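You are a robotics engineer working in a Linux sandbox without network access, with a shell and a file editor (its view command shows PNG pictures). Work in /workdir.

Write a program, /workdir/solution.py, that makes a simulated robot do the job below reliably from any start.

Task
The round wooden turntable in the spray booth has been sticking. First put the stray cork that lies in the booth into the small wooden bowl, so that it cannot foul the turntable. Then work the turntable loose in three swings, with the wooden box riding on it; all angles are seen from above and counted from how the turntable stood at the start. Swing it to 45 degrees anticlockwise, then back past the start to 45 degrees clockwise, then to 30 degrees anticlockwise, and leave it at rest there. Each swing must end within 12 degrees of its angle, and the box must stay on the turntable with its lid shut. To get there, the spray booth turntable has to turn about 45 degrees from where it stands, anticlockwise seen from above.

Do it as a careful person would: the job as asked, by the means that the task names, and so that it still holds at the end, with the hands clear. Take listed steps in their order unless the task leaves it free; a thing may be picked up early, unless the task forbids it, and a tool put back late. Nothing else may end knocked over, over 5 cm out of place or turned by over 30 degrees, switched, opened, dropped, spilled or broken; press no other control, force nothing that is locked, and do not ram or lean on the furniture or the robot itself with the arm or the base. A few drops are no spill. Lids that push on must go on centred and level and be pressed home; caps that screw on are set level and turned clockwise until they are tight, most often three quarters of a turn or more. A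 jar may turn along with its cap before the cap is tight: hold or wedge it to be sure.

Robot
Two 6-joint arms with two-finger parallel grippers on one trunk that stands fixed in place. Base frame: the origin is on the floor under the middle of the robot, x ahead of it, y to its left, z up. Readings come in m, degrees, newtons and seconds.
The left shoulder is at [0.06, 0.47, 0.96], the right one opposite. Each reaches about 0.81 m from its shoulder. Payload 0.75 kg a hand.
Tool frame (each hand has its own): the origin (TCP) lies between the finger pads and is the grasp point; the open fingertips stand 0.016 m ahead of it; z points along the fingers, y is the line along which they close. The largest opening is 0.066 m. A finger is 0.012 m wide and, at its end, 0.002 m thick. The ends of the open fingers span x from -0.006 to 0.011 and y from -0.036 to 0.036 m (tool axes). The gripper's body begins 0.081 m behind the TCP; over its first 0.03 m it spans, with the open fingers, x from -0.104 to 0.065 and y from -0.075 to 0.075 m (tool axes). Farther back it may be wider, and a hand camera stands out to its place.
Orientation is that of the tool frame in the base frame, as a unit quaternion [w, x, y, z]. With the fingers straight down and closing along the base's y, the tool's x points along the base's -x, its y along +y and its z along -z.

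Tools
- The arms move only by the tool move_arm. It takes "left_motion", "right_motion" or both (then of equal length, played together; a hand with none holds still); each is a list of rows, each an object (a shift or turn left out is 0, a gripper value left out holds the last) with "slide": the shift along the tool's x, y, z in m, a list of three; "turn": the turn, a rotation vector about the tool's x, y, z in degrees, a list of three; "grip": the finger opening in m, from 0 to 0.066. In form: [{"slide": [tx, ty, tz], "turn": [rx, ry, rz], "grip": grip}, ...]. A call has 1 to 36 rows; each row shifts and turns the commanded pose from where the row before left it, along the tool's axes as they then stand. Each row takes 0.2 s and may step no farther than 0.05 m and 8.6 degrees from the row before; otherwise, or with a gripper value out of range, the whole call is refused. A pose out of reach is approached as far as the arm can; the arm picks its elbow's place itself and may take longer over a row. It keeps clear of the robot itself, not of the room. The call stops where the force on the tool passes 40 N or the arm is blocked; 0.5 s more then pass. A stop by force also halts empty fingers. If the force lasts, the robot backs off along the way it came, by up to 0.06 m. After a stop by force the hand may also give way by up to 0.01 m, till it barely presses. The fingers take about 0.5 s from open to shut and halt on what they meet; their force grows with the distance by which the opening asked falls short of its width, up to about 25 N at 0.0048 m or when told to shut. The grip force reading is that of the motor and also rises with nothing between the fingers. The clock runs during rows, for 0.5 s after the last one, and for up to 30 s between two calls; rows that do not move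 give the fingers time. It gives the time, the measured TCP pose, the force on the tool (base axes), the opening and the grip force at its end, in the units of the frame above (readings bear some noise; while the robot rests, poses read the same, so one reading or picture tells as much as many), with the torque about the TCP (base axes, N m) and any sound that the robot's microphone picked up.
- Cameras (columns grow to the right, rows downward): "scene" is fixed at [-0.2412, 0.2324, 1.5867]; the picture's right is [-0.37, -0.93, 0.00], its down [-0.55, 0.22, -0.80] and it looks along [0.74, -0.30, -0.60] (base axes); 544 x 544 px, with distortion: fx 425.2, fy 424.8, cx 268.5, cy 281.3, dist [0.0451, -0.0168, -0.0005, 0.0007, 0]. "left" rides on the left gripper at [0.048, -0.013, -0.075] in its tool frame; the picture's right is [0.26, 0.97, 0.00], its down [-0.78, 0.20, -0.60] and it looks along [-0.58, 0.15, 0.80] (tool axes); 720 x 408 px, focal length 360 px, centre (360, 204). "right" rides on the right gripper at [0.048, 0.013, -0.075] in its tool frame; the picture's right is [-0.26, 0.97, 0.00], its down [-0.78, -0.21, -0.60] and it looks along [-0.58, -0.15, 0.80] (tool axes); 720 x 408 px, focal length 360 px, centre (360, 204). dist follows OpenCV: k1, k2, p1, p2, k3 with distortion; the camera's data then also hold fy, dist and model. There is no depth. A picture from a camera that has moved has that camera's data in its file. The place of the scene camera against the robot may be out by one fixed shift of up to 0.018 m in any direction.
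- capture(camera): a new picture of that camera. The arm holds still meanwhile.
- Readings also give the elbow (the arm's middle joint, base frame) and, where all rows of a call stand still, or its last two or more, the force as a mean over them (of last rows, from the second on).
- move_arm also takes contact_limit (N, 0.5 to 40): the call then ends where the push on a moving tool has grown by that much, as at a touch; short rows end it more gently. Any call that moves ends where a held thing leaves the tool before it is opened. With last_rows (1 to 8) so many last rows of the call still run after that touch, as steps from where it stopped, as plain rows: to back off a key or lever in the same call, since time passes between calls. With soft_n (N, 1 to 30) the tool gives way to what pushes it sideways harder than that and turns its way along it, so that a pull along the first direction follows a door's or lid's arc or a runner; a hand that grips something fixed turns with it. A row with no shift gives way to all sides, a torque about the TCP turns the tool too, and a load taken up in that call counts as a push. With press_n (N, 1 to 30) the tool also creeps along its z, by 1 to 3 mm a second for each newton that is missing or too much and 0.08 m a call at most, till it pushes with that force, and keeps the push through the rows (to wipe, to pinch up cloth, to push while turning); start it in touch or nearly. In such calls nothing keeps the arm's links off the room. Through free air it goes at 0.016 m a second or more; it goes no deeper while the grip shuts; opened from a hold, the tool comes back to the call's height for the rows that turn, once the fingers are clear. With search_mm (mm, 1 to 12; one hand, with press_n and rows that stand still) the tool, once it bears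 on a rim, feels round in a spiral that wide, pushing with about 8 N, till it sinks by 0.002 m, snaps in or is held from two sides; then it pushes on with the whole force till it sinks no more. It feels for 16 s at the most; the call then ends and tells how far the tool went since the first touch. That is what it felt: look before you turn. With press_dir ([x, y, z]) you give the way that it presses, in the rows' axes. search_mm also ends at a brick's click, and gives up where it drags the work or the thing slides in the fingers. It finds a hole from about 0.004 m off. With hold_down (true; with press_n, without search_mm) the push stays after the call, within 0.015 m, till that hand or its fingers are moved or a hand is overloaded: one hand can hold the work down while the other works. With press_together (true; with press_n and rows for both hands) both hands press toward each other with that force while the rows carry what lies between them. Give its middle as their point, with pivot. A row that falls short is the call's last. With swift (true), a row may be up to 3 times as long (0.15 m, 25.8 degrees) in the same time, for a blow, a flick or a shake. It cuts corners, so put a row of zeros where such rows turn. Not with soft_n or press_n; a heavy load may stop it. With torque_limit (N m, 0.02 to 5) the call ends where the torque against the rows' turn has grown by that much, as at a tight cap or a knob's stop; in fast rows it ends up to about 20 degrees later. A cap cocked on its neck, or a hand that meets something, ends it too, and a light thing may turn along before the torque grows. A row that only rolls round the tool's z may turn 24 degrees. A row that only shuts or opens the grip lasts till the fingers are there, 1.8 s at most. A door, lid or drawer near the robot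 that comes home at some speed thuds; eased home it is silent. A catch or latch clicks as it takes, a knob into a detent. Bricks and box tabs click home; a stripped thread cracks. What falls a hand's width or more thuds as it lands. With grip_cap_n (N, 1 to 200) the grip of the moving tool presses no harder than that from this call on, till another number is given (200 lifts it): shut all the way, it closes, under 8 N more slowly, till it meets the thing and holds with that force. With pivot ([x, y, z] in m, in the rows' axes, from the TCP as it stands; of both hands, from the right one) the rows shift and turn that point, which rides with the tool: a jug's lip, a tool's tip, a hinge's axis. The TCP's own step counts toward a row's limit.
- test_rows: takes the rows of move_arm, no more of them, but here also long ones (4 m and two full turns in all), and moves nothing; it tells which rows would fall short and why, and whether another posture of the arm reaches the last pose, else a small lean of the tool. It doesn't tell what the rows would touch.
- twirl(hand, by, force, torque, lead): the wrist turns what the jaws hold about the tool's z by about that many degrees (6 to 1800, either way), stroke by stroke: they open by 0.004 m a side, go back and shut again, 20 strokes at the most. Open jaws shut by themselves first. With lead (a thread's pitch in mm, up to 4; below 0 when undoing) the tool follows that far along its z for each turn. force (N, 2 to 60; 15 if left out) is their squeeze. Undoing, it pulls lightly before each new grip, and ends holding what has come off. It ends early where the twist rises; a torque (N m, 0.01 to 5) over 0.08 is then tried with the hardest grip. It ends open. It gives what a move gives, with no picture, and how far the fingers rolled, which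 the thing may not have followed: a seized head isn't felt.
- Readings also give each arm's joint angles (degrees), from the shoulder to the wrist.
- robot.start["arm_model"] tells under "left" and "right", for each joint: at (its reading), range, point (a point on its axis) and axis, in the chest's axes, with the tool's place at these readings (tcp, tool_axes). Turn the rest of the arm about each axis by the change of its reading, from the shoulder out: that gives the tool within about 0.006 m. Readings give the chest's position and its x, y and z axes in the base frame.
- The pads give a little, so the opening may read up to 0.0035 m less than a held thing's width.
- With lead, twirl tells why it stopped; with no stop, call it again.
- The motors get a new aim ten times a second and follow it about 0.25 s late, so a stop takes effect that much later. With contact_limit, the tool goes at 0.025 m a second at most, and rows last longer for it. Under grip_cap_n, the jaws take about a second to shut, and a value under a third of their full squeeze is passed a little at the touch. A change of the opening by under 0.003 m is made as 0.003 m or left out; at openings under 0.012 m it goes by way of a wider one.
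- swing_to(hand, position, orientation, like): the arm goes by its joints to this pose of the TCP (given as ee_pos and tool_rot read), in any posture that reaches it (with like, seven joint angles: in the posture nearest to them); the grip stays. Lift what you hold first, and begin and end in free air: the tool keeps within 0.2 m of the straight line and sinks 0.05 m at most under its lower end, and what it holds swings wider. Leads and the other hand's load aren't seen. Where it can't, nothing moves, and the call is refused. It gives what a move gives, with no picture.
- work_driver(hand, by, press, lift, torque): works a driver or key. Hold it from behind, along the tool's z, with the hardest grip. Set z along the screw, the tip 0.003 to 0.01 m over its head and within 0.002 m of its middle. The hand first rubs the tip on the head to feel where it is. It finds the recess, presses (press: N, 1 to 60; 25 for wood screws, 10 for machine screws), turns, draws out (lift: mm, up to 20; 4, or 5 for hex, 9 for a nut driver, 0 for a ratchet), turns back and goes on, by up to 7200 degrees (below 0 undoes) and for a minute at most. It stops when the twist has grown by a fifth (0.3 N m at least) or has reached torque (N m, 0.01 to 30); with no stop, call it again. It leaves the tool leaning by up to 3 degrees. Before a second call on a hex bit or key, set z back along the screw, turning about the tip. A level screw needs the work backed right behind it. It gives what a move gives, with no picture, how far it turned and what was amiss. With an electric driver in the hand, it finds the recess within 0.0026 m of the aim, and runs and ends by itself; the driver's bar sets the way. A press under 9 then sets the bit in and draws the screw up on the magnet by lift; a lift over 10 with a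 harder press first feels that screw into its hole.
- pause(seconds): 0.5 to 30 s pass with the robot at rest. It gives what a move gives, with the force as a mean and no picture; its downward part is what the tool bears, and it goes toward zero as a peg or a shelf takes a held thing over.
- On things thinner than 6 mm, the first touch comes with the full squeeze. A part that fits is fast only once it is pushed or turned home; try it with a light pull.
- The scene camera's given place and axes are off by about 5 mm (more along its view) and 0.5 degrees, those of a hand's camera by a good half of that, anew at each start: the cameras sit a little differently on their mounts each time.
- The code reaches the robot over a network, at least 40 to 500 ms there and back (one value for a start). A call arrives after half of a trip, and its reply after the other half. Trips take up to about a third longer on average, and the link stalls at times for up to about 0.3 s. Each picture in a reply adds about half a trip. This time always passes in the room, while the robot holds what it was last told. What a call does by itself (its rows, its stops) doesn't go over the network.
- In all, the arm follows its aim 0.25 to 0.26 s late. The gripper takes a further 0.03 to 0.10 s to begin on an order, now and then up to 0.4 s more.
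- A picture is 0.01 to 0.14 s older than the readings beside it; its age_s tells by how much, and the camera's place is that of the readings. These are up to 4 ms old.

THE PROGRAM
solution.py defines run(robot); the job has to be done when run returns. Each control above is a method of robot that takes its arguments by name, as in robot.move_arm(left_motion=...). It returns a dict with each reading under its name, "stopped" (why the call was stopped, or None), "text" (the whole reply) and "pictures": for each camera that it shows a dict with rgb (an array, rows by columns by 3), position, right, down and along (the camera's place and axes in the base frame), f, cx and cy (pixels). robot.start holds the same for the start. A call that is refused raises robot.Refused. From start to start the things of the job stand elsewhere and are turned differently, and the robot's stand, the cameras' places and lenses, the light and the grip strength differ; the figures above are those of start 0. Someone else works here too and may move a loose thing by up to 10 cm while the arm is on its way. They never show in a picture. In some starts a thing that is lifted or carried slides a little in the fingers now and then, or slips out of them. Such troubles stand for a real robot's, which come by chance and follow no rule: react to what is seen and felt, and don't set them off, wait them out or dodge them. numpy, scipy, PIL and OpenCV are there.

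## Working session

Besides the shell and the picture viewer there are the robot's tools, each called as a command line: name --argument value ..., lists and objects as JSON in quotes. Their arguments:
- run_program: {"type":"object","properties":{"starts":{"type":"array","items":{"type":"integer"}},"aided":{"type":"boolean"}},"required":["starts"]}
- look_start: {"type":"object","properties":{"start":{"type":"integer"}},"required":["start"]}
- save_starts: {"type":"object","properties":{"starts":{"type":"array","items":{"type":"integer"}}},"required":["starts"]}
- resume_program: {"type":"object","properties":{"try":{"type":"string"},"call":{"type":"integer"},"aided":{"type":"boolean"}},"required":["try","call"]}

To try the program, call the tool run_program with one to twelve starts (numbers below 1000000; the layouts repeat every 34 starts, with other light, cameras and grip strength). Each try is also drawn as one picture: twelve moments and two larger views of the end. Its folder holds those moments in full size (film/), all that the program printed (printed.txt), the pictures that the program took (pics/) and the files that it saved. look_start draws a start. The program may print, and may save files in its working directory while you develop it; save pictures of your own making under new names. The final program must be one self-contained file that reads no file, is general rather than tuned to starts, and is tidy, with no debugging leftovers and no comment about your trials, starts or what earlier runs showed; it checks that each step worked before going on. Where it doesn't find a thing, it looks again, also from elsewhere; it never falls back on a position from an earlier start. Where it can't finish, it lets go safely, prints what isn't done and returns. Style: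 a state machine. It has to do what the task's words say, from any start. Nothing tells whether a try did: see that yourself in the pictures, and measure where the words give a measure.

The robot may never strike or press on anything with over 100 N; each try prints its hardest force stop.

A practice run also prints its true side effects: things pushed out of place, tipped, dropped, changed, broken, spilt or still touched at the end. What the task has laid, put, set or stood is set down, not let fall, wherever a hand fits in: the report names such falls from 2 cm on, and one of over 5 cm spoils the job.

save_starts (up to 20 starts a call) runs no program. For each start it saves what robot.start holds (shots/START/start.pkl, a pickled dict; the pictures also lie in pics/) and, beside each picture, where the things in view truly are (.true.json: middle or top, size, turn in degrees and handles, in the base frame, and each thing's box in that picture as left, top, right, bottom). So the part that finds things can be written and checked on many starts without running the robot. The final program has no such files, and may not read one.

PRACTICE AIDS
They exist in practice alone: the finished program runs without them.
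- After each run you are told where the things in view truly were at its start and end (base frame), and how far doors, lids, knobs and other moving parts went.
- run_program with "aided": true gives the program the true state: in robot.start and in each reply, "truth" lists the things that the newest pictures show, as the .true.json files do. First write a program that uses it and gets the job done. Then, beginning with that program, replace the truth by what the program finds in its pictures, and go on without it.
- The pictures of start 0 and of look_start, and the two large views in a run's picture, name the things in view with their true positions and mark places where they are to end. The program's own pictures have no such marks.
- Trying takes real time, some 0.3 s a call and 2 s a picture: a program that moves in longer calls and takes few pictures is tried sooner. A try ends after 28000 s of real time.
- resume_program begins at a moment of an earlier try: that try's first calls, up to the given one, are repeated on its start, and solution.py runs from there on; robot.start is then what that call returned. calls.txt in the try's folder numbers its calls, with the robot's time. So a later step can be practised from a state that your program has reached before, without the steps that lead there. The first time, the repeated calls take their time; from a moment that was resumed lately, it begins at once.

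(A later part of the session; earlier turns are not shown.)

```bash
cd /workdir && sed -n 420,830p solution.py
```

```text
            for a, b in zip(path, path[1:])]


class Arm:
    """One arm: what it can reach, and moves that allow for the friction of its joints."""

    def __init__(self, robot, side):
        self.robot, self.side, self.reading = robot, side, robot.start
        model = robot.start["arm_model"][side]
        chest, frame = np.array(robot.start["chest position"]), np.array(robot.start["chest axes"])
        self.joints = [i for i, (low, high) in enumerate(model["range"]) if high > low]
        self.rest = np.radians(model["at"])[self.joints]
        self.pivots = np.array(model["point"])[self.joints] @ frame + chest
        self.axes = np.array(model["axis"])[self.joints] @ frame
        self.tool = Pose(np.array(model["tcp"]) @ frame + chest,
                         Rotation.from_matrix((np.array(model["tool_axes"]) @ frame).T).as_matrix())
        self.shoulder, elbow, wrist = self.pivots[[1, 2, 4]]
        self.upper, self.fore = np.linalg.norm(elbow - self.shoulder), np.linalg.norm(wrist - elbow)
        self.hand = np.linalg.norm(self.tool.position - wrist)
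        self.lag = np.zeros(6)

    @property
    def pose(self):
        w, x, y, z = self.reading[self.side + "_tool_rot"]
        return Pose(np.array(self.reading[self.side + "_ee_pos"], float),
                    Rotation.from_quat([x, y, z, w]).as_matrix())

    @property
    def gap(self):
        return self.reading[self.side + "_finger_gap"]

    def heading(self, point):
        return bearing(point - self.shoulder)

    def posture(self, pose):
        """How far the arm is from being stretched out (m), and the wrist's bend (degrees)."""
        wrist = pose.position - self.hand * pose.rotation[:, 2] - self.shoulder
        length = np.linalg.norm(wrist)
        inner = np.arccos(min((self.fore ** 2 + length ** 2 - self.upper ** 2) / (2 * self.fore * length), 1))
        slope = np.arcsin(wrist[2] / length) - inner
        forearm = np.cos(slope) * level(bearing(wrist)) + np.sin(slope) * UP
        bend = np.degrees(np.arccos(np.clip(forearm @ pose.rotation[:, 2], -1, 1)))
        return self.upper + self.fore - length, bend

    def leaning(self, point, lean, veer=0.0, roll=0.0):
        """The rotation with the fingers leaning away from the shoulder, or veering from that way."""
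        return (turn("z", self.heading(point) + veer) @ turn("y", -lean) @ FINGERS_DOWN
                @ turn("z", -roll))

    def pose_at(self, point, lean, veer=0.0, roll=0.0):
        """A pose at this point that leans as told, or as much more as it takes to get there."""
        for lean in np.arange(lean, max(lean + 1, 72)):
            pose = Pose(np.array(point, float), self.leaning(point, lean, veer, roll))
            if self.posture(pose)[0] > (EASY_SPARE if lean < 50 else LEAST_SPARE):
                break
        return pose

    def eased(self, pose, spare):
        """This pose, leaning further from the shoulder till so much reach is spare."""
        nod = Rotation.from_rotvec(level(self.heading(pose.position) - 90), degrees=True).as_matrix()
        for _ in range(30):
            if self.posture(pose)[0] > spare:
                break
            pose = Pose(pose.position, nod @ pose.rotation)
        return pose

    def shifted(self, point):
        """The present pose moved to this point, leaning further if that would stretch the arm."""
        spare = np.clip(self.posture(self.pose)[0] + 0.002, LEAST_SPARE, AMPLE_SPARE)
        return self.eased(Pose(np.array(point, float), self.pose.rotation), spare)

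    def forward(self, angles):
        """The tool's pose at these joint angles, and the Jacobian there."""
        rotation, shift, pivots, axes = np.eye(3), np.zeros(3), [], []
        for axis, pivot, angle in zip(self.axes, self.pivots, angles - self.rest):
            pivots.append(rotation @ pivot + shift)
            axes.append(rotation @ axis)
            rotation = rotation @ Rotation.from_rotvec(angle * axis).as_matrix()
            shift = pivots[-1] - rotation @ pivot
        position = rotation @ self.tool.position + shift
        jacobian = np.hstack([np.cross(axes, position - np.array(pivots)), axes]).T
        return Pose(position, rotation @ self.tool.rotation), jacobian

    def solve(self, pose, angles):
        for _ in range(8):
            now, jacobian = self.forward(angles)
            miss = np.r_[pose.position - now.position,
                         Rotation.from_matrix(pose.rotation @ now.rotation.T).as_rotvec()]
            angles = angles + np.linalg.solve(jacobian.T @ jacobian + 2e-4 * np.eye(6), jacobian.T @ miss)
        return angles, jacobian

    def aim(self, pose, jacobian):
        lead = jacobian @ self.lag
        return Pose(pose.position + lead[:3], Rotation.from_rotvec(lead[3:]).as_matrix() @ pose.rotation)

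    def play(self, rows, **options):
        for first in range(0, len(rows), 36):
            self.reading = self.robot.move_arm(**{self.side + "_motion": rows[first:first + 36]}, **options)
            if self.reading["stopped"]:
                self.lag = (LAG_FALLING + LAG_RISING) / 2
                raise Stopped(self.reading["stopped"])

    def move(self, *goals, step=0.04, share=1.0):
        """Go through these poses in straight lines, each joint aiming ahead by its lag.
        A joint that turns back is given this share of the change in its lag."""
        path = subdivide([self.pose, *goals], step)
        if min(self.posture(pose)[0] for pose in path) < 0.06:
            path = subdivide([self.pose, *goals], min(step, 0.02))
        angles = np.radians(self.reading[self.side + "_joint angles"])[self.joints]
        angles, jacobian = self.solve(path[0], angles)
        aims = [self.aim(path[0], jacobian)]
        least, most = (self.lag + share * (end - self.lag) for end in (LAG_FALLING, LAG_RISING))
        for before, pose in zip(path, path[1:]):
            ahead, next_jacobian = self.solve(pose, angles)
            self.lag = np.clip(self.lag + 8 * (ahead - angles), least, most)
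            if len(aims) == 1:
                aims.append(self.aim(before, jacobian))
            angles, jacobian = ahead, next_jacobian
            aims.append(self.aim(pose, jacobian))
        self.play(rows_along(subdivide(aims, 0.049, 8.4)))

    def settle(self, goal, within, step=0.02):
        """Go to a pose and correct till the readings are this near (m). Tells whether they are."""
        miss = np.linalg.norm(self.pose.position - goal.position)
        for _ in range(4):
            if miss < within:
                break
            self.move(goal, step=step, share=1.0 if miss > 0.02 else 0.6)
            before, miss = miss, np.linalg.norm(self.pose.position - goal.position)
            if miss > max(0.012, before / 2):
                break  # something is in the way
        return miss < 2 * within

    def grip(self, gap, force=200):
        self.play([{"grip": float(np.clip(gap, 0, OPEN))}], grip_cap_n=force)

    def press_along(self, force, poses=(), still_rows=0):
        """Press straight down while standing still or going through these poses."""
        rows = [{}] * still_rows + rows_along(subdivide([self.pose, *poses], 0.04))
        self.lag = LAG_RISING.copy()
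        self.play(rows, press_n=force, press_dir=(self.pose.rotation.T @ -UP).tolist())


# ---------------------------------------------------------------- keeping clear

def finger_points(gap):
    """Points on the fingers' edges in the tool frame; the fingers flare towards their base."""
    z = np.arange(0.016, -0.082, -0.004)
    front = np.interp(-z, [-0.016, 0.038, 0.050, 0.081], [0.011, 0.022, 0.031, 0.035])
    outer = gap / 2 + np.interp(-z, [-0.016, 0.050], [0.003, 0.030])
    return np.vstack([np.c_[x, side * y, z] for x in (front, 0.005 - front)
                      for y in (outer, np.full(len(z), gap / 2)) for side in (-1, 1)])


BODY_POINTS = np.vstack([
    grid(span(0.035, 0.035), span(0.075, 0.025), [-0.081, -0.111]),  # the rail
    grid([-0.104, -0.07], span(0.03, 0.03), [-0.081, -0.111]),  # the bracket
    grid([0.035, 0.065], [-0.028, 0.002], [-0.066, -0.09]),  # the camera
    lathe([(0.05, z) for z in (-0.14, -0.18, -0.22)], 8)])  # the wrist


def hand_points(pose, gap):
    return np.vstack([BODY_POINTS, finger_points(gap)]) @ pose.rotation.T + pose.position


def floor_clearance(pose, gap):
    """The hand's height over the floor; its body's place is less sure than its fingertips'."""
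    heights = hand_points(pose, gap)[:, 2] - FLOOR
    return min(heights[:len(BODY_POINTS)].min() - 0.006, heights.min())


def post_distance(points, centre, radius, top):
    """Distance from an upright cylinder, below 0 within it."""
    out = np.stack([apart(points, centre) - radius, points[:, 2] - top])
    return np.linalg.norm(np.maximum(out, 0), axis=0) + np.minimum(out.max(0), 0)


def box_distance(points, box):
    return post_distance(points, box, BOX_RADIUS, DISC_TOP + BOX_SIZE[2]) - 0.005


def bowl_distance(points, bowl):
    """Distance from the bowl's wall."""
    height = points[:, 2] - bowl[2]
    radius = np.interp(height, [-0.030, -0.022, -0.012, 0], [0.035, 0.045, 0.051, 0.055])
    return np.hypot(apart(points, bowl) - radius, np.maximum(height, 0)) - 0.003


class Booth:
    """What is known of the booth. The spray can stands somewhere in its back right quarter."""

    def __init__(self):
        self.disc = self.box = self.bowl = None

    def inside(self, places, margin):
        x, y = np.moveaxis((places - self.disc)[..., :2], -1, 0)
        return (x > margin - BOOTH_FRONT) & (x < BOOTH_BACK) & (np.abs(y) < BOOTH_SIDE - margin)

    def clearance(self, pose, gap):
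        """The least distance of the hand from the walls and from what stands on the floor."""
        points = hand_points(pose, gap)
        x, y, z = (points - at_height(self.disc, FLOOR)).T
        distances = [np.maximum(BOOTH_SIDE - np.abs(y), -BOOTH_FRONT - x).min() - 0.005,
                     np.max([0.11 - x, y + 0.12, z - 0.2], axis=0).min() + 0.01,
                     post_distance(points, self.disc, DISC_RADIUS, DISC_TOP).min()]
        if self.box is not None:
            distances.append(box_distance(points, self.box.place).min())
        if self.bowl is not None:
            distances.append(bowl_distance(points, self.bowl).min())
        return min(distances)

    def way_round(self, start, end):
        """Points from start to end that keep off the turntable."""
        points = np.linspace(start, end, int(apart(start, end) / 0.04) + 2)[1:]
        for point in points[:-1]:
            short = DISC_RADIUS + 0.04 - apart(point, self.disc)
            point += max(short, 0) * level(bearing(point - self.disc))
        return points


# ---------------------------------------------------------------- the job

SAFE_HEIGHT = 1.055  # the fingertips pass over the box
CARRY_HEIGHT = BOWL.height + 0.014  # of the held cork's lowest point
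# In the tool frame: where the cork is pinched, and how far short of that the hand stops to look.
PINCH, STAND_OFFS = np.array([0, 0, 0.008]), ((-0.02, 0, 0.075), (-0.005, 0, 0.04))
TOUCH_GRIP, HOLD_GRIP = 5, 15
RELEASE_OPENING = 0.009  # more would put the flared fingers on the bowl's rim
PRESS_RADIUS, PRESS_LEAN, PRESS_FORCE = 0.132, 25, 8
SWING_LEAD = 2.5  # degrees by which the disc trails the fingertips
TOUCH_HEIGHT = DISC_TOP + 0.019  # of the TCP, with the shut fingertips on the disc
# The gap between the fingers lies to the left of the way that the hand points.
LOOK_ROLL = -11
# Places to survey from: heading and distance from the shoulder, height, lean, roll.
SURVEY = [(-20, 0.29, 1.17, 0, 0), (-40, 0.29, 1.17, 0, 0), (-56, 0.29, 1.15, 0, 0), (0, 0.28, 1.15, 0, 5),
          (-30, 0.42, 1.17, 5, 0), (-38, 0.42, 1.13, 5, -22), (-8, 0.42, 1.15, 5, 15)]

Grasp = namedtuple("Grasp", "lean veer roll opening")
# The held cork's points and middle in the tool frame, and the pose in which it was taken.
Hold = namedtuple("Hold", "points middle taken")


class Job:
    """The state machine. Each state is a method that gives the next one, or None at the end."""

    VISITS = 8  # to one state, within one step of the job

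    def __init__(self, robot):
        self.robot, self.arm, self.booth = robot, Arm(robot, "left"), Booth()
        self.mount, self.visits = Mount(), Counter()
        self.cork = None  # where it was last seen
        self.cork_heading = None  # the way of its axis, when it lies on its side
        self.bowl_from_afar = None  # where the fixed camera last showed it
        self.grasp, self.failed_grasps, self.hold = None, [], None
        self.released = False  # whether it was last let go within the bowl
        self.cork_done = False
        self.angle = 0.0  # of the turntable, when it was last measured
        self.arc = 0.0  # how far the fingertips have gone round on it since
        self.swings_left = list(SWINGS)
        self.faults = []

    def run(self):
        state = self.clear_the_way
        while state is not None:
            name = state.__name__
            self.visits[name] += 1
            try:
                state = state() if self.visits[name] <= self.VISITS else self.give_up(f"'{name}' kept failing")
            except (Stopped, self.robot.Refused) as why:
                print(f"'{name}' was stopped: {why}")
                state = self.after_stop(state)

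    # ---- travelling and looking

    def holding(self):
        return self.hold is not None and 0.018 < self.arm.gap < 0.045

    def picture(self):
        view, pose = View(self.robot.capture(camera="left")["pictures"]["left"]), self.arm.pose
        if self.mount.pictures < 4 and self.arm.gap > OPEN - 0.001:
            self.mount.learn(view, pose)
        view.origin += pose.rotation @ self.mount.shift
        return view

    def hide_fingers(self, view):
        for corners in finger_corners(self.arm.gap):
            view.hide(corners @ self.arm.pose.rotation.T + self.arm.pose.position, 10)
        return view

    def look(self):
        return self.hide_fingers(self.picture())

    def look_from_afar(self):
        return View(self.robot.capture(camera="scene")["pictures"]["scene"])

    def open_hand(self):
        if self.arm.gap < OPEN - 0.003:
            self.arm.grip(OPEN)

    def rise(self):
        """Lift the hand straight out from among the things, then on till it is above them."""
        here = self.arm.pose
        if here.position[2] < SAFE_HEIGHT - 0.025:
            clear = self.arm.shifted(at_height(here.position, max(here.position[2], BOWL.height + 0.05)))
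            above = at_height(here.position, SAFE_HEIGHT + 0.005)
            above -= 0.6 * max(apart(above, self.arm.shoulder) - 0.6, 0) * level(self.arm.heading(above))
            self.arm.move(clear, self.arm.shifted(above), step=0.03)

    def travel(self, goal, within=0.012):
        """Take the empty hand to a pose, over the top of whatever lies between."""
        here = self.arm.pose
        direct = False
        if self.booth.box is not None:
            rooms = [self.booth.clearance(pose, self.arm.gap) for pose in subdivide([here, goal], 0.02)]
            direct = min(rooms) > np.clip(rooms[-1] - 0.002, 0.015, 0.03)
        if not direct or (apart(here.position, goal.position) > 0.06 and here.position[2] < 0.97):
            self.rise()
            if goal.position[2] < SAFE_HEIGHT:
                self.arm.move(self.arm.eased(Pose(at_height(goal.position, SAFE_HEIGHT), goal.rotation), EASY_SPARE))
        self.arm.move(goal, step=0.03)
        self.arm.settle(goal, within)

    def look_at(self, place, back, height, lean):
        """A picture of a place from this far before it, in the gap between the fingers."""
        point = at_height(place - back * level(self.arm.heading(place)), height)
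        pose = self.arm.pose_at(point, lean, veer=LOOK_ROLL)
        while self.booth.clearance(pose, OPEN) < 0.025 and point[2] < SAFE_HEIGHT + 0.03:
            point = point + 0.015 * UP
            pose = self.arm.pose_at(point, lean, veer=LOOK_ROLL)
        self.travel(pose, 0.02)
        self.open_hand()
        return self.look()

    def survey(self, heading):
        """Pictures of the booth from one place after another, beginning near this heading."""
        for way, distance, height, lean, roll in sorted(SURVEY, key=lambda s: (s[1] > 0.3, abs(s[0] - heading))):
            point = at_height(self.arm.shoulder + distance * level(way), height)
            self.travel(self.arm.pose_at(point, lean, roll=LOOK_ROLL + roll), 0.03)
            self.open_hand()
            yield self.look()
        yield self.look_from_afar()

    def hide_known(self, view, shape, place):
        """Blank out a known thing where it shows in this picture."""
        doubt = 0.01 + 0.08 * apart(place, view.origin)
        seen = find(view, shape, place, doubt, least_visible=0.2)
        points = shape.points if shape.load is None else np.vstack([shape.points, shape.load])
        view.hide(points + (seen.place if seen else place), 3)

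    def find_on_floor(self, view, shape, near, within, least_visible):
        margin = shape.radius - 0.03

        def allowed(places):
            return self.booth.inside(places, margin) & (apart(places, self.booth.disc) > DISC_RADIUS + margin)

        self.hide_known(view, DISC, self.booth.disc)
        if shape is not BOWL:
            self.hide_known(view, BOWL, self.booth.bowl)
        return find(view, shape, near, within, allowed, least_visible)

    def ranged(self, place, height):
        """A seen place brought to its known height; its distance from the hand is the sure part."""
        hand = self.arm.pose.position
        reach = np.sqrt(max(np.sum((place - hand) ** 2) - (height - hand[2]) ** 2, 1e-6))
        return at_height(hand + reach * level(bearing(place - hand)), height)

    def see_bowl(self, guess, back=0.12, height=1.01):
        """Look at the bowl from near by and note its place.
        Tells whether the cork shows in it; gives None if the bowl is not there."""
        for _ in range(3):
            view = self.look_at(guess, back, height, 15)
            seen = self.find_on_floor(view, BOWL, guess, 0.12, 0.35)
            if seen is None:
                return None
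            place = self.ranged(seen.place, BOWL.height)
            moved, guess = apart(place, guess), place
            if moved < 0.03 and seen.visible > 0.6:
                break
        self.booth.bowl = guess
        return bool(cork_match_in_bowl(view, seen.place) > 0.45)

    def see_cork(self, guess):
        """Look at the cork from near by and note how it lies. Tells whether it is there."""
        for _ in range(3):
            view = self.look_at(guess, 0.09, 0.99, 15)
            if not self.note_cork(view, guess):
                return False
            self.cork = self.ranged(self.cork, CORK.height)
            moved, guess = apart(self.cork, guess), self.cork
            if moved < 0.03:
                break
        return True

    def note_cork(self, view, near):
        """Note the cork's place and how it lies. Tells whether it shows in this picture."""
        seen = self.find_on_floor(view, CORK, near, 0.11, 0.5)
        if seen is None or apart(seen.place, near) > 0.025:
            place = track(view, cork_shape(self.cork_heading), near)
            if place is not None:
                self.cork = place
                return True
        if seen is not None:
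            self.cork, self.cork_heading = cork_attitude(view, seen.place)
        return seen is not None

    def see_box(self):
        """The box's place and yaw, from the same spot each time if it shows from there; or None."""
        for back, height in ((0.30, 1.19), (0.26, 1.15), (0.34, 1.17)):
            view = self.look_at(self.booth.disc, back, height, 5)
            seen = find(view, DISC, self.booth.disc, 0.06, least_visible=0.3)
            if seen is None:
```

```bash
cd /workdir && sed -n 830,1260p solution.py
```

```text
            if seen is None:
                continue
            place = view.straighten(seen.place, DISC_TOP)
            box = find_box(view, place, 0.021)
            if box is None or box.match < 0.65:
                box = find_box(view, place, 0.105)
            if box is not None:
                return box._replace(place=box.place - place + self.booth.disc)
        return None

    # ---- states: getting ready

    def clear_the_way(self):
        """Draw the idle right hand out of the booth's mouth."""
        right = Arm(self.robot, "right")
        right.play([{}])
        here = right.pose.position
        if here[1] > -0.28:
            back, aside = np.array([0.17, here[1] - 0.03, 1.15]), np.array([0.17, -0.3, 1.15])
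            right.move(right.pose_at(back, 0, roll=-30), right.pose_at(aside, 0))
        return self.find_disc

    def find_disc(self):
        for view in self.survey((-20, -38, -5)[(self.visits["find_disc"] - 1) % 3]):
            seen = find(view, DISC, self.arm.shoulder + 0.63 * level(-18), 0.25, least_visible=0.35)
            if seen is not None:
                self.booth.disc = view.grounded(seen.place, DISC_TOP)
                return self.centre_disc
        return self.give_up("the turntable was not found")

    def centre_disc(self):
        """Pin the axis down by its distance from the hand at two places near the rim."""
        hands, places = [], []
        for side, radius in ((-35, 0.21), (35, 0.21), (-20, 0.25), (20, 0.25), (0, 0.28)):
            self.travel(self.arm.pose_at(self.rim_point(side, radius, SAFE_HEIGHT), 10, roll=LOOK_ROLL + side))
            self.open_hand()
            view = self.look()
            seen = find(view, DISC, self.booth.disc, 0.07, least_visible=0.2)
            if seen is not None:
                face = fit_outline(view, DISC_FACE, at_height(seen.place, DISC_TOP), 0.008, 0.002)
                hands.append(self.arm.pose.position)
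                places.append(self.ranged(face, DISC_TOP))
            if len(places) == 2:
                break
        else:
            return self.find_disc
        centre = np.mean(places, axis=0)
        ways = np.array([level(bearing(centre - hand)) for hand in hands])
        misses = [apart(place, hand) - apart(centre, hand) for place, hand in zip(places, hands)]
        self.booth.disc = centre + np.linalg.solve(ways.T @ ways + np.eye(3), ways.T @ misses)
        return self.note_box

    def note_box(self):
        """See where the box stands; the turntable's angle is counted from its first yaw."""
        if not self.update_angle():
            return self.find_disc
        return self.swing if self.cork_done else self.find_bowl

    # ---- states: the cork

    def find_bowl(self):
        self.booth.bowl = None
        for view in self.survey(-42):
            seen = self.find_on_floor(view, BOWL, self.booth.disc, 0.5, 0.5)
            filled = None if seen is None else self.see_bowl(view.grounded(seen.place, BOWL.height))
            if filled is not None:
                return self.cork_is_in if filled and self.visits["find_cork"] else self.find_cork
        return self.give_up("the bowl was not found")

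    def find_cork(self):
        for view in self.survey(-38 if self.cork is None else self.arm.heading(self.cork)):
            seen = self.find_on_floor(view, CORK, self.booth.disc, 0.5, 0.55)
            if seen is not None and self.see_cork(at_height(seen.place, CORK.height)):
                return self.reach_for_cork
        if self.released:
            print("The cork does not show clearly in the bowl, but it was let go there and lies nowhere else.")
            return self.cork_is_in
        return self.find_bowl if self.visits["find_cork"] < 4 else self.give_up("the cork was not found")

    def grasp_pose(self, grasp, stand_off=(0, 0, 0)):
        """The pose that has the cork's upper half between the fingertips, or this far short of it."""
        rotation = self.arm.leaning(self.cork, grasp.lean, grasp.veer, grasp.roll)
        height = np.clip(self.cork[2], CORK.height - 0.007, CORK.height + 0.01)
        above = 0.003 if self.cork_heading is None else 0.001
        return Pose(at_height(self.cork, height + above) - rotation @ (PINCH + stand_off), rotation)

    def plan_grasp(self):
        """The grasp that keeps clearest, with a lean near the one needed over the bowl."""
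        wanted = min(lean_of(self.arm.pose_at(self.booth.bowl, 20)), 38)

        def awkwardness(grasp):
            pose = self.grasp_pose(grasp)
            spare, bend = self.arm.posture(pose)
            askew = 0
            if self.cork_heading is not None:
                askew = abs(wrap(bearing(pose.rotation[:, 1]) - self.cork_heading, 90))
            return (8000 * max(0.006 - floor_clearance(pose, grasp.opening), 0) + 2 * max(25 - bend, 0)
                    + 8000 * max(LEAST_SPARE - spare, 0) + 300 * max(EASY_SPARE - spare, 0)
                    + 0.3 * abs(grasp.lean - wanted) + 0.2 * abs(grasp.veer) + 0.2 * abs(grasp.roll)
                    + 0.5 * askew + 700 * (OPEN - grasp.opening))

        def risk(grasp):
            room = min(self.booth.clearance(self.grasp_pose(grasp, stand_off), grasp.opening)
                       for stand_off in (*STAND_OFFS, (0, 0, 0)))
            tried = sum(abs(grasp.roll - other.roll) < 20 and abs(grasp.lean - other.lean) < 10
                        for other in self.failed_grasps)
            return 3000 * max(0.02 - room, 0) + 9000 * max(0.007 - room, 0) + 15 * tried

        grasps = map(Grasp._make, grid(np.arange(6, 61, 4), span(30, 15), span(105, 15), [OPEN, 0.052]))
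        best, least = None, np.inf
        for cost, grasp in sorted((awkwardness(grasp), grasp) for grasp in grasps):
            if cost > least:
                break
            cost += risk(grasp)
            if cost < least:
                best, least = grasp, cost
        return best

    def cork_stays(self):
        """Look at the cork again. Tells whether it is still about where it was."""
        guess = self.cork
        return self.note_cork(self.look(), guess) and apart(self.cork, guess) < 0.025

    def bowl_stays(self):
        """Tells whether the bowl is still about where it was, as far as the fixed camera shows it."""
        view = self.look_from_afar()
        seen = self.find_on_floor(view, BOWL, self.booth.bowl, 0.14, 0.5)
        if seen is None:
            return True
        known = [place for place in (self.booth.bowl, self.bowl_from_afar) if place is not None]
        self.bowl_from_afar = view.on_level(seen.place, BOWL.height)
        return apart(known, self.bowl_from_afar).min() < 0.04

    def reach_for_cork(self):
        """Close in on the cork, looking again at it and at the bowl at each stage."""
        self.released = False
        self.grasp = self.plan_grasp()
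        if self.arm.posture(self.grasp_pose(self.grasp))[0] < 0.003:
            return self.give_up("the cork lies out of reach")
        self.travel(self.grasp_pose(self.grasp, STAND_OFFS[0]), 0.006)
        if self.grasp.opening < OPEN:
            self.arm.grip(self.grasp.opening)
        for stand_off in STAND_OFFS:
            self.arm.settle(self.grasp_pose(self.grasp, stand_off), 0.006)
            if not self.bowl_stays():
                return self.find_bowl
            if not self.cork_stays():
                return self.refind_cork
        return self.take_cork

    def take_cork(self):
        """Bring the fingers round the cork till it shows between them, and grip it gently first."""
        self.failed_grasps.append(self.grasp)
        for slack in (0.004, 0.005, 0.007):
            if not (self.arm.settle(self.grasp_pose(self.grasp), 0.004, step=0.012) and self.cork_stays()):
                return self.refind_cork
            pose = self.arm.pose
            miss = pose.rotation.T @ (self.grasp_pose(self.grasp).position - pose.position)
            if (np.abs(miss) < slack + np.array([0, 0.004, 0.002])).all():
                break
        else:
            return self.refind_cork
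        self.arm.grip(0, TOUCH_GRIP)
        if not 0.023 < self.arm.gap < 0.037:
            self.arm.grip(self.grasp.opening)
            return self.refind_cork
        self.arm.grip(0, HOLD_GRIP)
        self.failed_grasps.pop()
        self.hold = Hold(cork_shape(self.cork_heading).points @ pose.rotation,
                         pose.rotation.T @ (self.cork - pose.position) * (1, 0, 1), pose)
        return self.carry_cork

    def refind_cork(self):
        """The cork is not where it was: look about there first."""
        return self.reach_for_cork if self.see_cork(self.cork) else self.find_cork

    def cork_bottom(self, rotation):
        """How far the held cork reaches down from the TCP."""
        return -((self.hold.points + self.hold.middle) @ rotation.T)[:, 2].min()

    def carrying_pose(self, point, lean):
        pose = self.arm.pose_at(at_height(point, CARRY_HEIGHT + 0.025), lean)
        return Pose(at_height(point, CARRY_HEIGHT + self.cork_bottom(pose.rotation)), pose.rotation)

    def carry_to(self, point, lean):
        """Carry the cork to a point, round the turntable. Tells whether it is still held."""
        here = self.arm.pose
        lifted = at_height(here.position, CARRY_HEIGHT + self.cork_bottom(here.rotation))
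        self.arm.settle(self.arm.shifted(lifted), 0.007)
        if self.holding():
            poses = [self.carrying_pose(p, lean) for p in self.booth.way_round(lifted, point)]
            self.arm.move(*poses, step=0.025)
            self.arm.settle(poses[-1], 0.01)
        return self.holding()

    def see_bowl_holding(self):
        """Note how the cork now sits in the fingers, and see the bowl past it.
        Gives how far the bowl is from where it was thought to be, or None."""
        view, pose = self.picture(), self.arm.pose
        shape = CORK._replace(points=self.hold.points @ pose.rotation.T)
        place = pose.position + pose.rotation @ self.hold.middle
        fitted, sharpness = polish(view, shape, place, 0.007, deep=0.2)
        if sharpness > 0.65:
            place = fitted
            self.hold = self.hold._replace(middle=pose.rotation.T @ (place - pose.position))
        self.hide_fingers(view)
        view.hide(shape.points + place, 8)
        seen = (self.find_on_floor(view, BOWL, self.booth.bowl, 0.03, 0.2)
                or self.find_on_floor(view, BOWL, self.booth.bowl, 0.12, 0.25))
        if seen is None:
            return None
        moved = apart(seen.place, self.booth.bowl)
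        self.booth.bowl = at_height(seen.place, np.clip(seen.place[2], BOWL.height - 0.005, BOWL.height + 0.009))
        return moved

    def carry_cork(self):
        """Bring the cork up to the bowl and see where the bowl is now."""
        way = self.arm.heading(self.booth.bowl)
        for back, lean in ((0.055, 38), (0.02, 38), (0.11, 50)):
            if not self.carry_to(self.booth.bowl - back * level(way), lean):
                return self.lost_cork
            moved = self.see_bowl_holding()
            if moved is not None:
                return self.set_down_cork if moved < 0.025 else self.carry_cork
        self.put_back_cork()
        return self.find_bowl

    def plan_release(self):
        """The pose that holds the cork lowest over the bowl's bottom with the fingers clear of it."""
        bowl, gap = self.booth.bowl, self.arm.gap + RELEASE_OPENING
        fingers, options = finger_points(gap), []
        for lean, ahead in grid(np.arange(15, 71, 2.5), span(0.012, 0.004)):
            rotation = self.arm.leaning(bowl, lean)
            spot = bowl + ahead * level(self.arm.heading(bowl)) - rotation @ self.hold.middle
            lowest = bowl[2] - BOWL_HEIGHT + BOWL_BASE + self.cork_bottom(rotation)
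            for drop in np.arange(0.002, 0.03, 0.002):
                pose = Pose(at_height(spot, lowest + drop), rotation)
                if bowl_distance(fingers @ rotation.T + pose.position, bowl).min() > 0.004:
                    break
            room = min(self.booth.clearance(pose, self.arm.gap), floor_clearance(pose, gap))
            spare = self.arm.posture(pose)[0]
            cost = (1000 * drop + 2000 * max(drop - 0.012, 0) + 300 * abs(ahead)
                    + 0.3 * abs(lean - lean_of(self.hold.taken)) + 5000 * max(0.004 - room, 0)
                    + 3000 * max(LEAST_SPARE - spare, 0) + 900 * max(EASY_SPARE - spare, 0))
            options.append((cost, pose))
        return min(options, key=lambda option: option[0])[1]

    def set_down_cork(self):
        """Lower the cork into the bowl and let go."""
        release = self.plan_release()
        if self.arm.posture(release)[0] < 0.003:
            return self.give_up("the bowl stands out of reach")
        self.arm.settle(self.carrying_pose(release.position, lean_of(release)), 0.007)
        if not self.holding():
            return self.lost_cork
        bowl, moved = self.booth.bowl, self.see_bowl_holding()
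        if moved is not None and moved > 0.035 and self.visits["set_down_cork"] < 4:
            return self.carry_cork
        self.booth.bowl = bowl  # too little of the rim shows from here to place it better
        release = self.plan_release()
        self.arm.settle(Pose(release.position + 0.014 * UP, release.rotation), 0.005, step=0.012)
        arrived = self.arm.settle(release, 0.005, step=0.008)
        if not self.holding():
            return self.lost_cork
        if not arrived:
            return self.carry_cork
        self.cork, self.released = self.booth.bowl, True
        self.let_go()
        return self.check_cork

    def let_go(self):
        """Open a little and lift the fingers off the cork: straight up, then up and back."""
        self.arm.grip(self.arm.gap + RELEASE_OPENING)
        self.hold = None
        here = self.arm.pose.position
        way = [here + 0.015 * UP, here + 0.045 * UP - 0.02 * level(self.arm.heading(here))]
        self.arm.move(*map(self.arm.shifted, way), step=0.012)

    def put_back_cork(self):
        """Set the cork down where it was taken from."""
        taken = self.hold.taken
        if self.carry_to(taken.position, lean_of(taken)):
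            self.arm.settle(taken, 0.005, step=0.012)
        self.let_go()

    def lost_cork(self):
        print("The cork has left the fingers; looking for it.")
        self.hold, self.cork = None, self.arm.pose.position
        self.rise()
        self.open_hand()
        return self.check_cork

    def check_cork(self):
        """See whether the cork lies in the bowl, from a second place if need be."""
        for back, height in ((0.12, 1.01), (0.08, 1.0)):
            filled = self.see_bowl(self.booth.bowl, back, height)
            if filled is None:
                return self.find_bowl
            if filled:
                return self.cork_is_in
        return self.find_cork

    def cork_is_in(self):
        self.cork_done = True
        self.visits.clear()
        return self.note_box

    # ---- states: the turntable

    def rim_point(self, degrees, radius, height):
        """A point over the turntable, this far round it from the side that faces the shoulder."""
        way = self.arm.heading(self.booth.disc) + 180 + degrees
        return at_height(self.booth.disc + radius * level(way), height)

    def pressing_pose(self, degrees, height):
        return self.arm.pose_at(self.rim_point(degrees, PRESS_RADIUS, height), PRESS_LEAN)

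    def rim_angle(self):
        """How far round the turntable the hand is."""
        return wrap(bearing(self.arm.pose.position - self.booth.disc) - self.arm.heading(self.booth.disc) - 180, 360)

    def box_after(self, degrees):
        """The box's place once the disc has turned this far."""
        return self.booth.disc + turn("z", degrees) @ (self.booth.box.place - self.booth.disc)

    def plan_stroke(self, wanted):
        """Where round the disc to begin a stroke: about its near side, and clear of the box."""
        def cost(middle):
            room = min(box_distance(hand_points(self.pressing_pose(middle + (part - 0.5) * wanted, TOUCH_HEIGHT), 0),
                                    self.box_after(part * wanted)).min() for part in (0, 0.5, 1))
            return abs(middle) + 5000 * max(0.005 - room, 0)

        return min(span(45, 15), key=cost) - wanted / 2

    def drag_to(self, degrees):
        """Take the disc along with the pressing fingertips, till they are this far round."""
        start, height = self.rim_angle(), self.arm.pose.position[2]
        angles = np.linspace(start, degrees, int(abs(degrees - start) / 5) + 2)[1:]
        try:
            self.arm.press_along(PRESS_FORCE, [self.pressing_pose(angle, height) for angle in angles])
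        finally:
            self.arc += self.rim_angle() - start

    def swing(self):
        """Press the shut fingertips on the disc and take it round towards the next angle."""
        short = self.swings_left[0] - self.angle
        wanted = float(np.clip(short + np.sign(short) * SWING_LEAD, -100, 100))
        self.arm.grip(0)
        self.travel(self.pressing_pose(self.plan_stroke(wanted), TOUCH_HEIGHT + 0.025))
        for rows in (15, 5, 5, 5):
            height = self.arm.pose.position[2]
            self.arm.press_along(PRESS_FORCE, still_rows=rows)
            if self.arm.pose.position[2] > height - 0.0015:
                break
        if abs(self.arm.pose.position[2] - TOUCH_HEIGHT) > 0.015:
            print("The fingertips did not land on the disc; looking at it again.")
            return self.centre_disc
        end = self.rim_angle() + wanted
        if abs(wanted) > 25:
            self.drag_to(end - np.sign(wanted) * 12)
        self.drag_to(end)
        return self.measure_swing

    def update_angle(self):
        """Reckon the disc's angle from the box's yaw and the fingertips' arc. Tells if the box shows."""
        box = self.see_box()
        if box is None:
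            return False
        slip = wrap(box.yaw - (self.booth.box or box).yaw - self.arc, 180)
        if self.booth.box is not None and apart(box.place, self.box_after(self.arc + slip)) > 0.03:
            slip = 0.0  # the box was moved, so its yaw tells nothing
        elif abs(slip) < 7:
            slip *= 0.75  # the two agree within their errors
        self.angle += self.arc + slip
        self.arc, self.booth.box = 0.0, box
        return True

    def measure_swing(self):
        """Go on with this swing if it is short, else with the next."""
        if not self.update_angle():
            return self.give_up("the box no longer shows on the turntable")
        goal = self.swings_left[0]
        short = (goal - self.angle) * np.sign(goal)
        if short > 5:
            return self.swing
        print(f"The swing to {goal:.0f} degrees ended at {self.angle:.0f}.")
        if short < -SWING_LIMIT:
            self.faults.append(f"the swing to {goal:.0f} degrees went too far")
            if len(self.swings_left) == 1:
                return self.swing
        self.swings_left.pop(0)
        self.visits.clear()
        return self.swing if self.swings_left else self.finish

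    # ---- states: trouble and the end

    def after_stop(self, state):
        """The state to go on with when a move has ended early."""
        if state == self.swing:
            return self.measure_swing if self.arc else self.swing
        if self.hold is not None:
            return self.carry_cork if self.holding() else self.lost_cork
        if state in (self.reach_for_cork, self.take_cork):
            return self.refind_cork
        return self.check_cork if state == self.set_down_cork else state

    def give_up(self, why):
        self.faults.append(why)
        self.visits.clear()
        return self.finish

    def finish(self):
        """Let go of the cork if it is held, lift the hand clear and report."""
        for step in (self.put_back_cork, self.rise) if self.holding() else (self.rise,):
            try:
                step()
            except (Stopped, self.robot.Refused) as why:
                self.faults.append(f"the hand could not be brought clear ({why})")
        if not self.cork_done:
            self.faults.append("the cork is not in the bowl")
        self.faults += [f"the swing to {goal:.0f} degrees was not made" for goal in self.swings_left]
        if self.faults:
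            print("Not done: " + "; ".join(self.faults) + ".")
        else:
            print("Done: the cork is in the bowl and the turntable has made its three swings.")


def run(robot):
    Job(robot).run()
```

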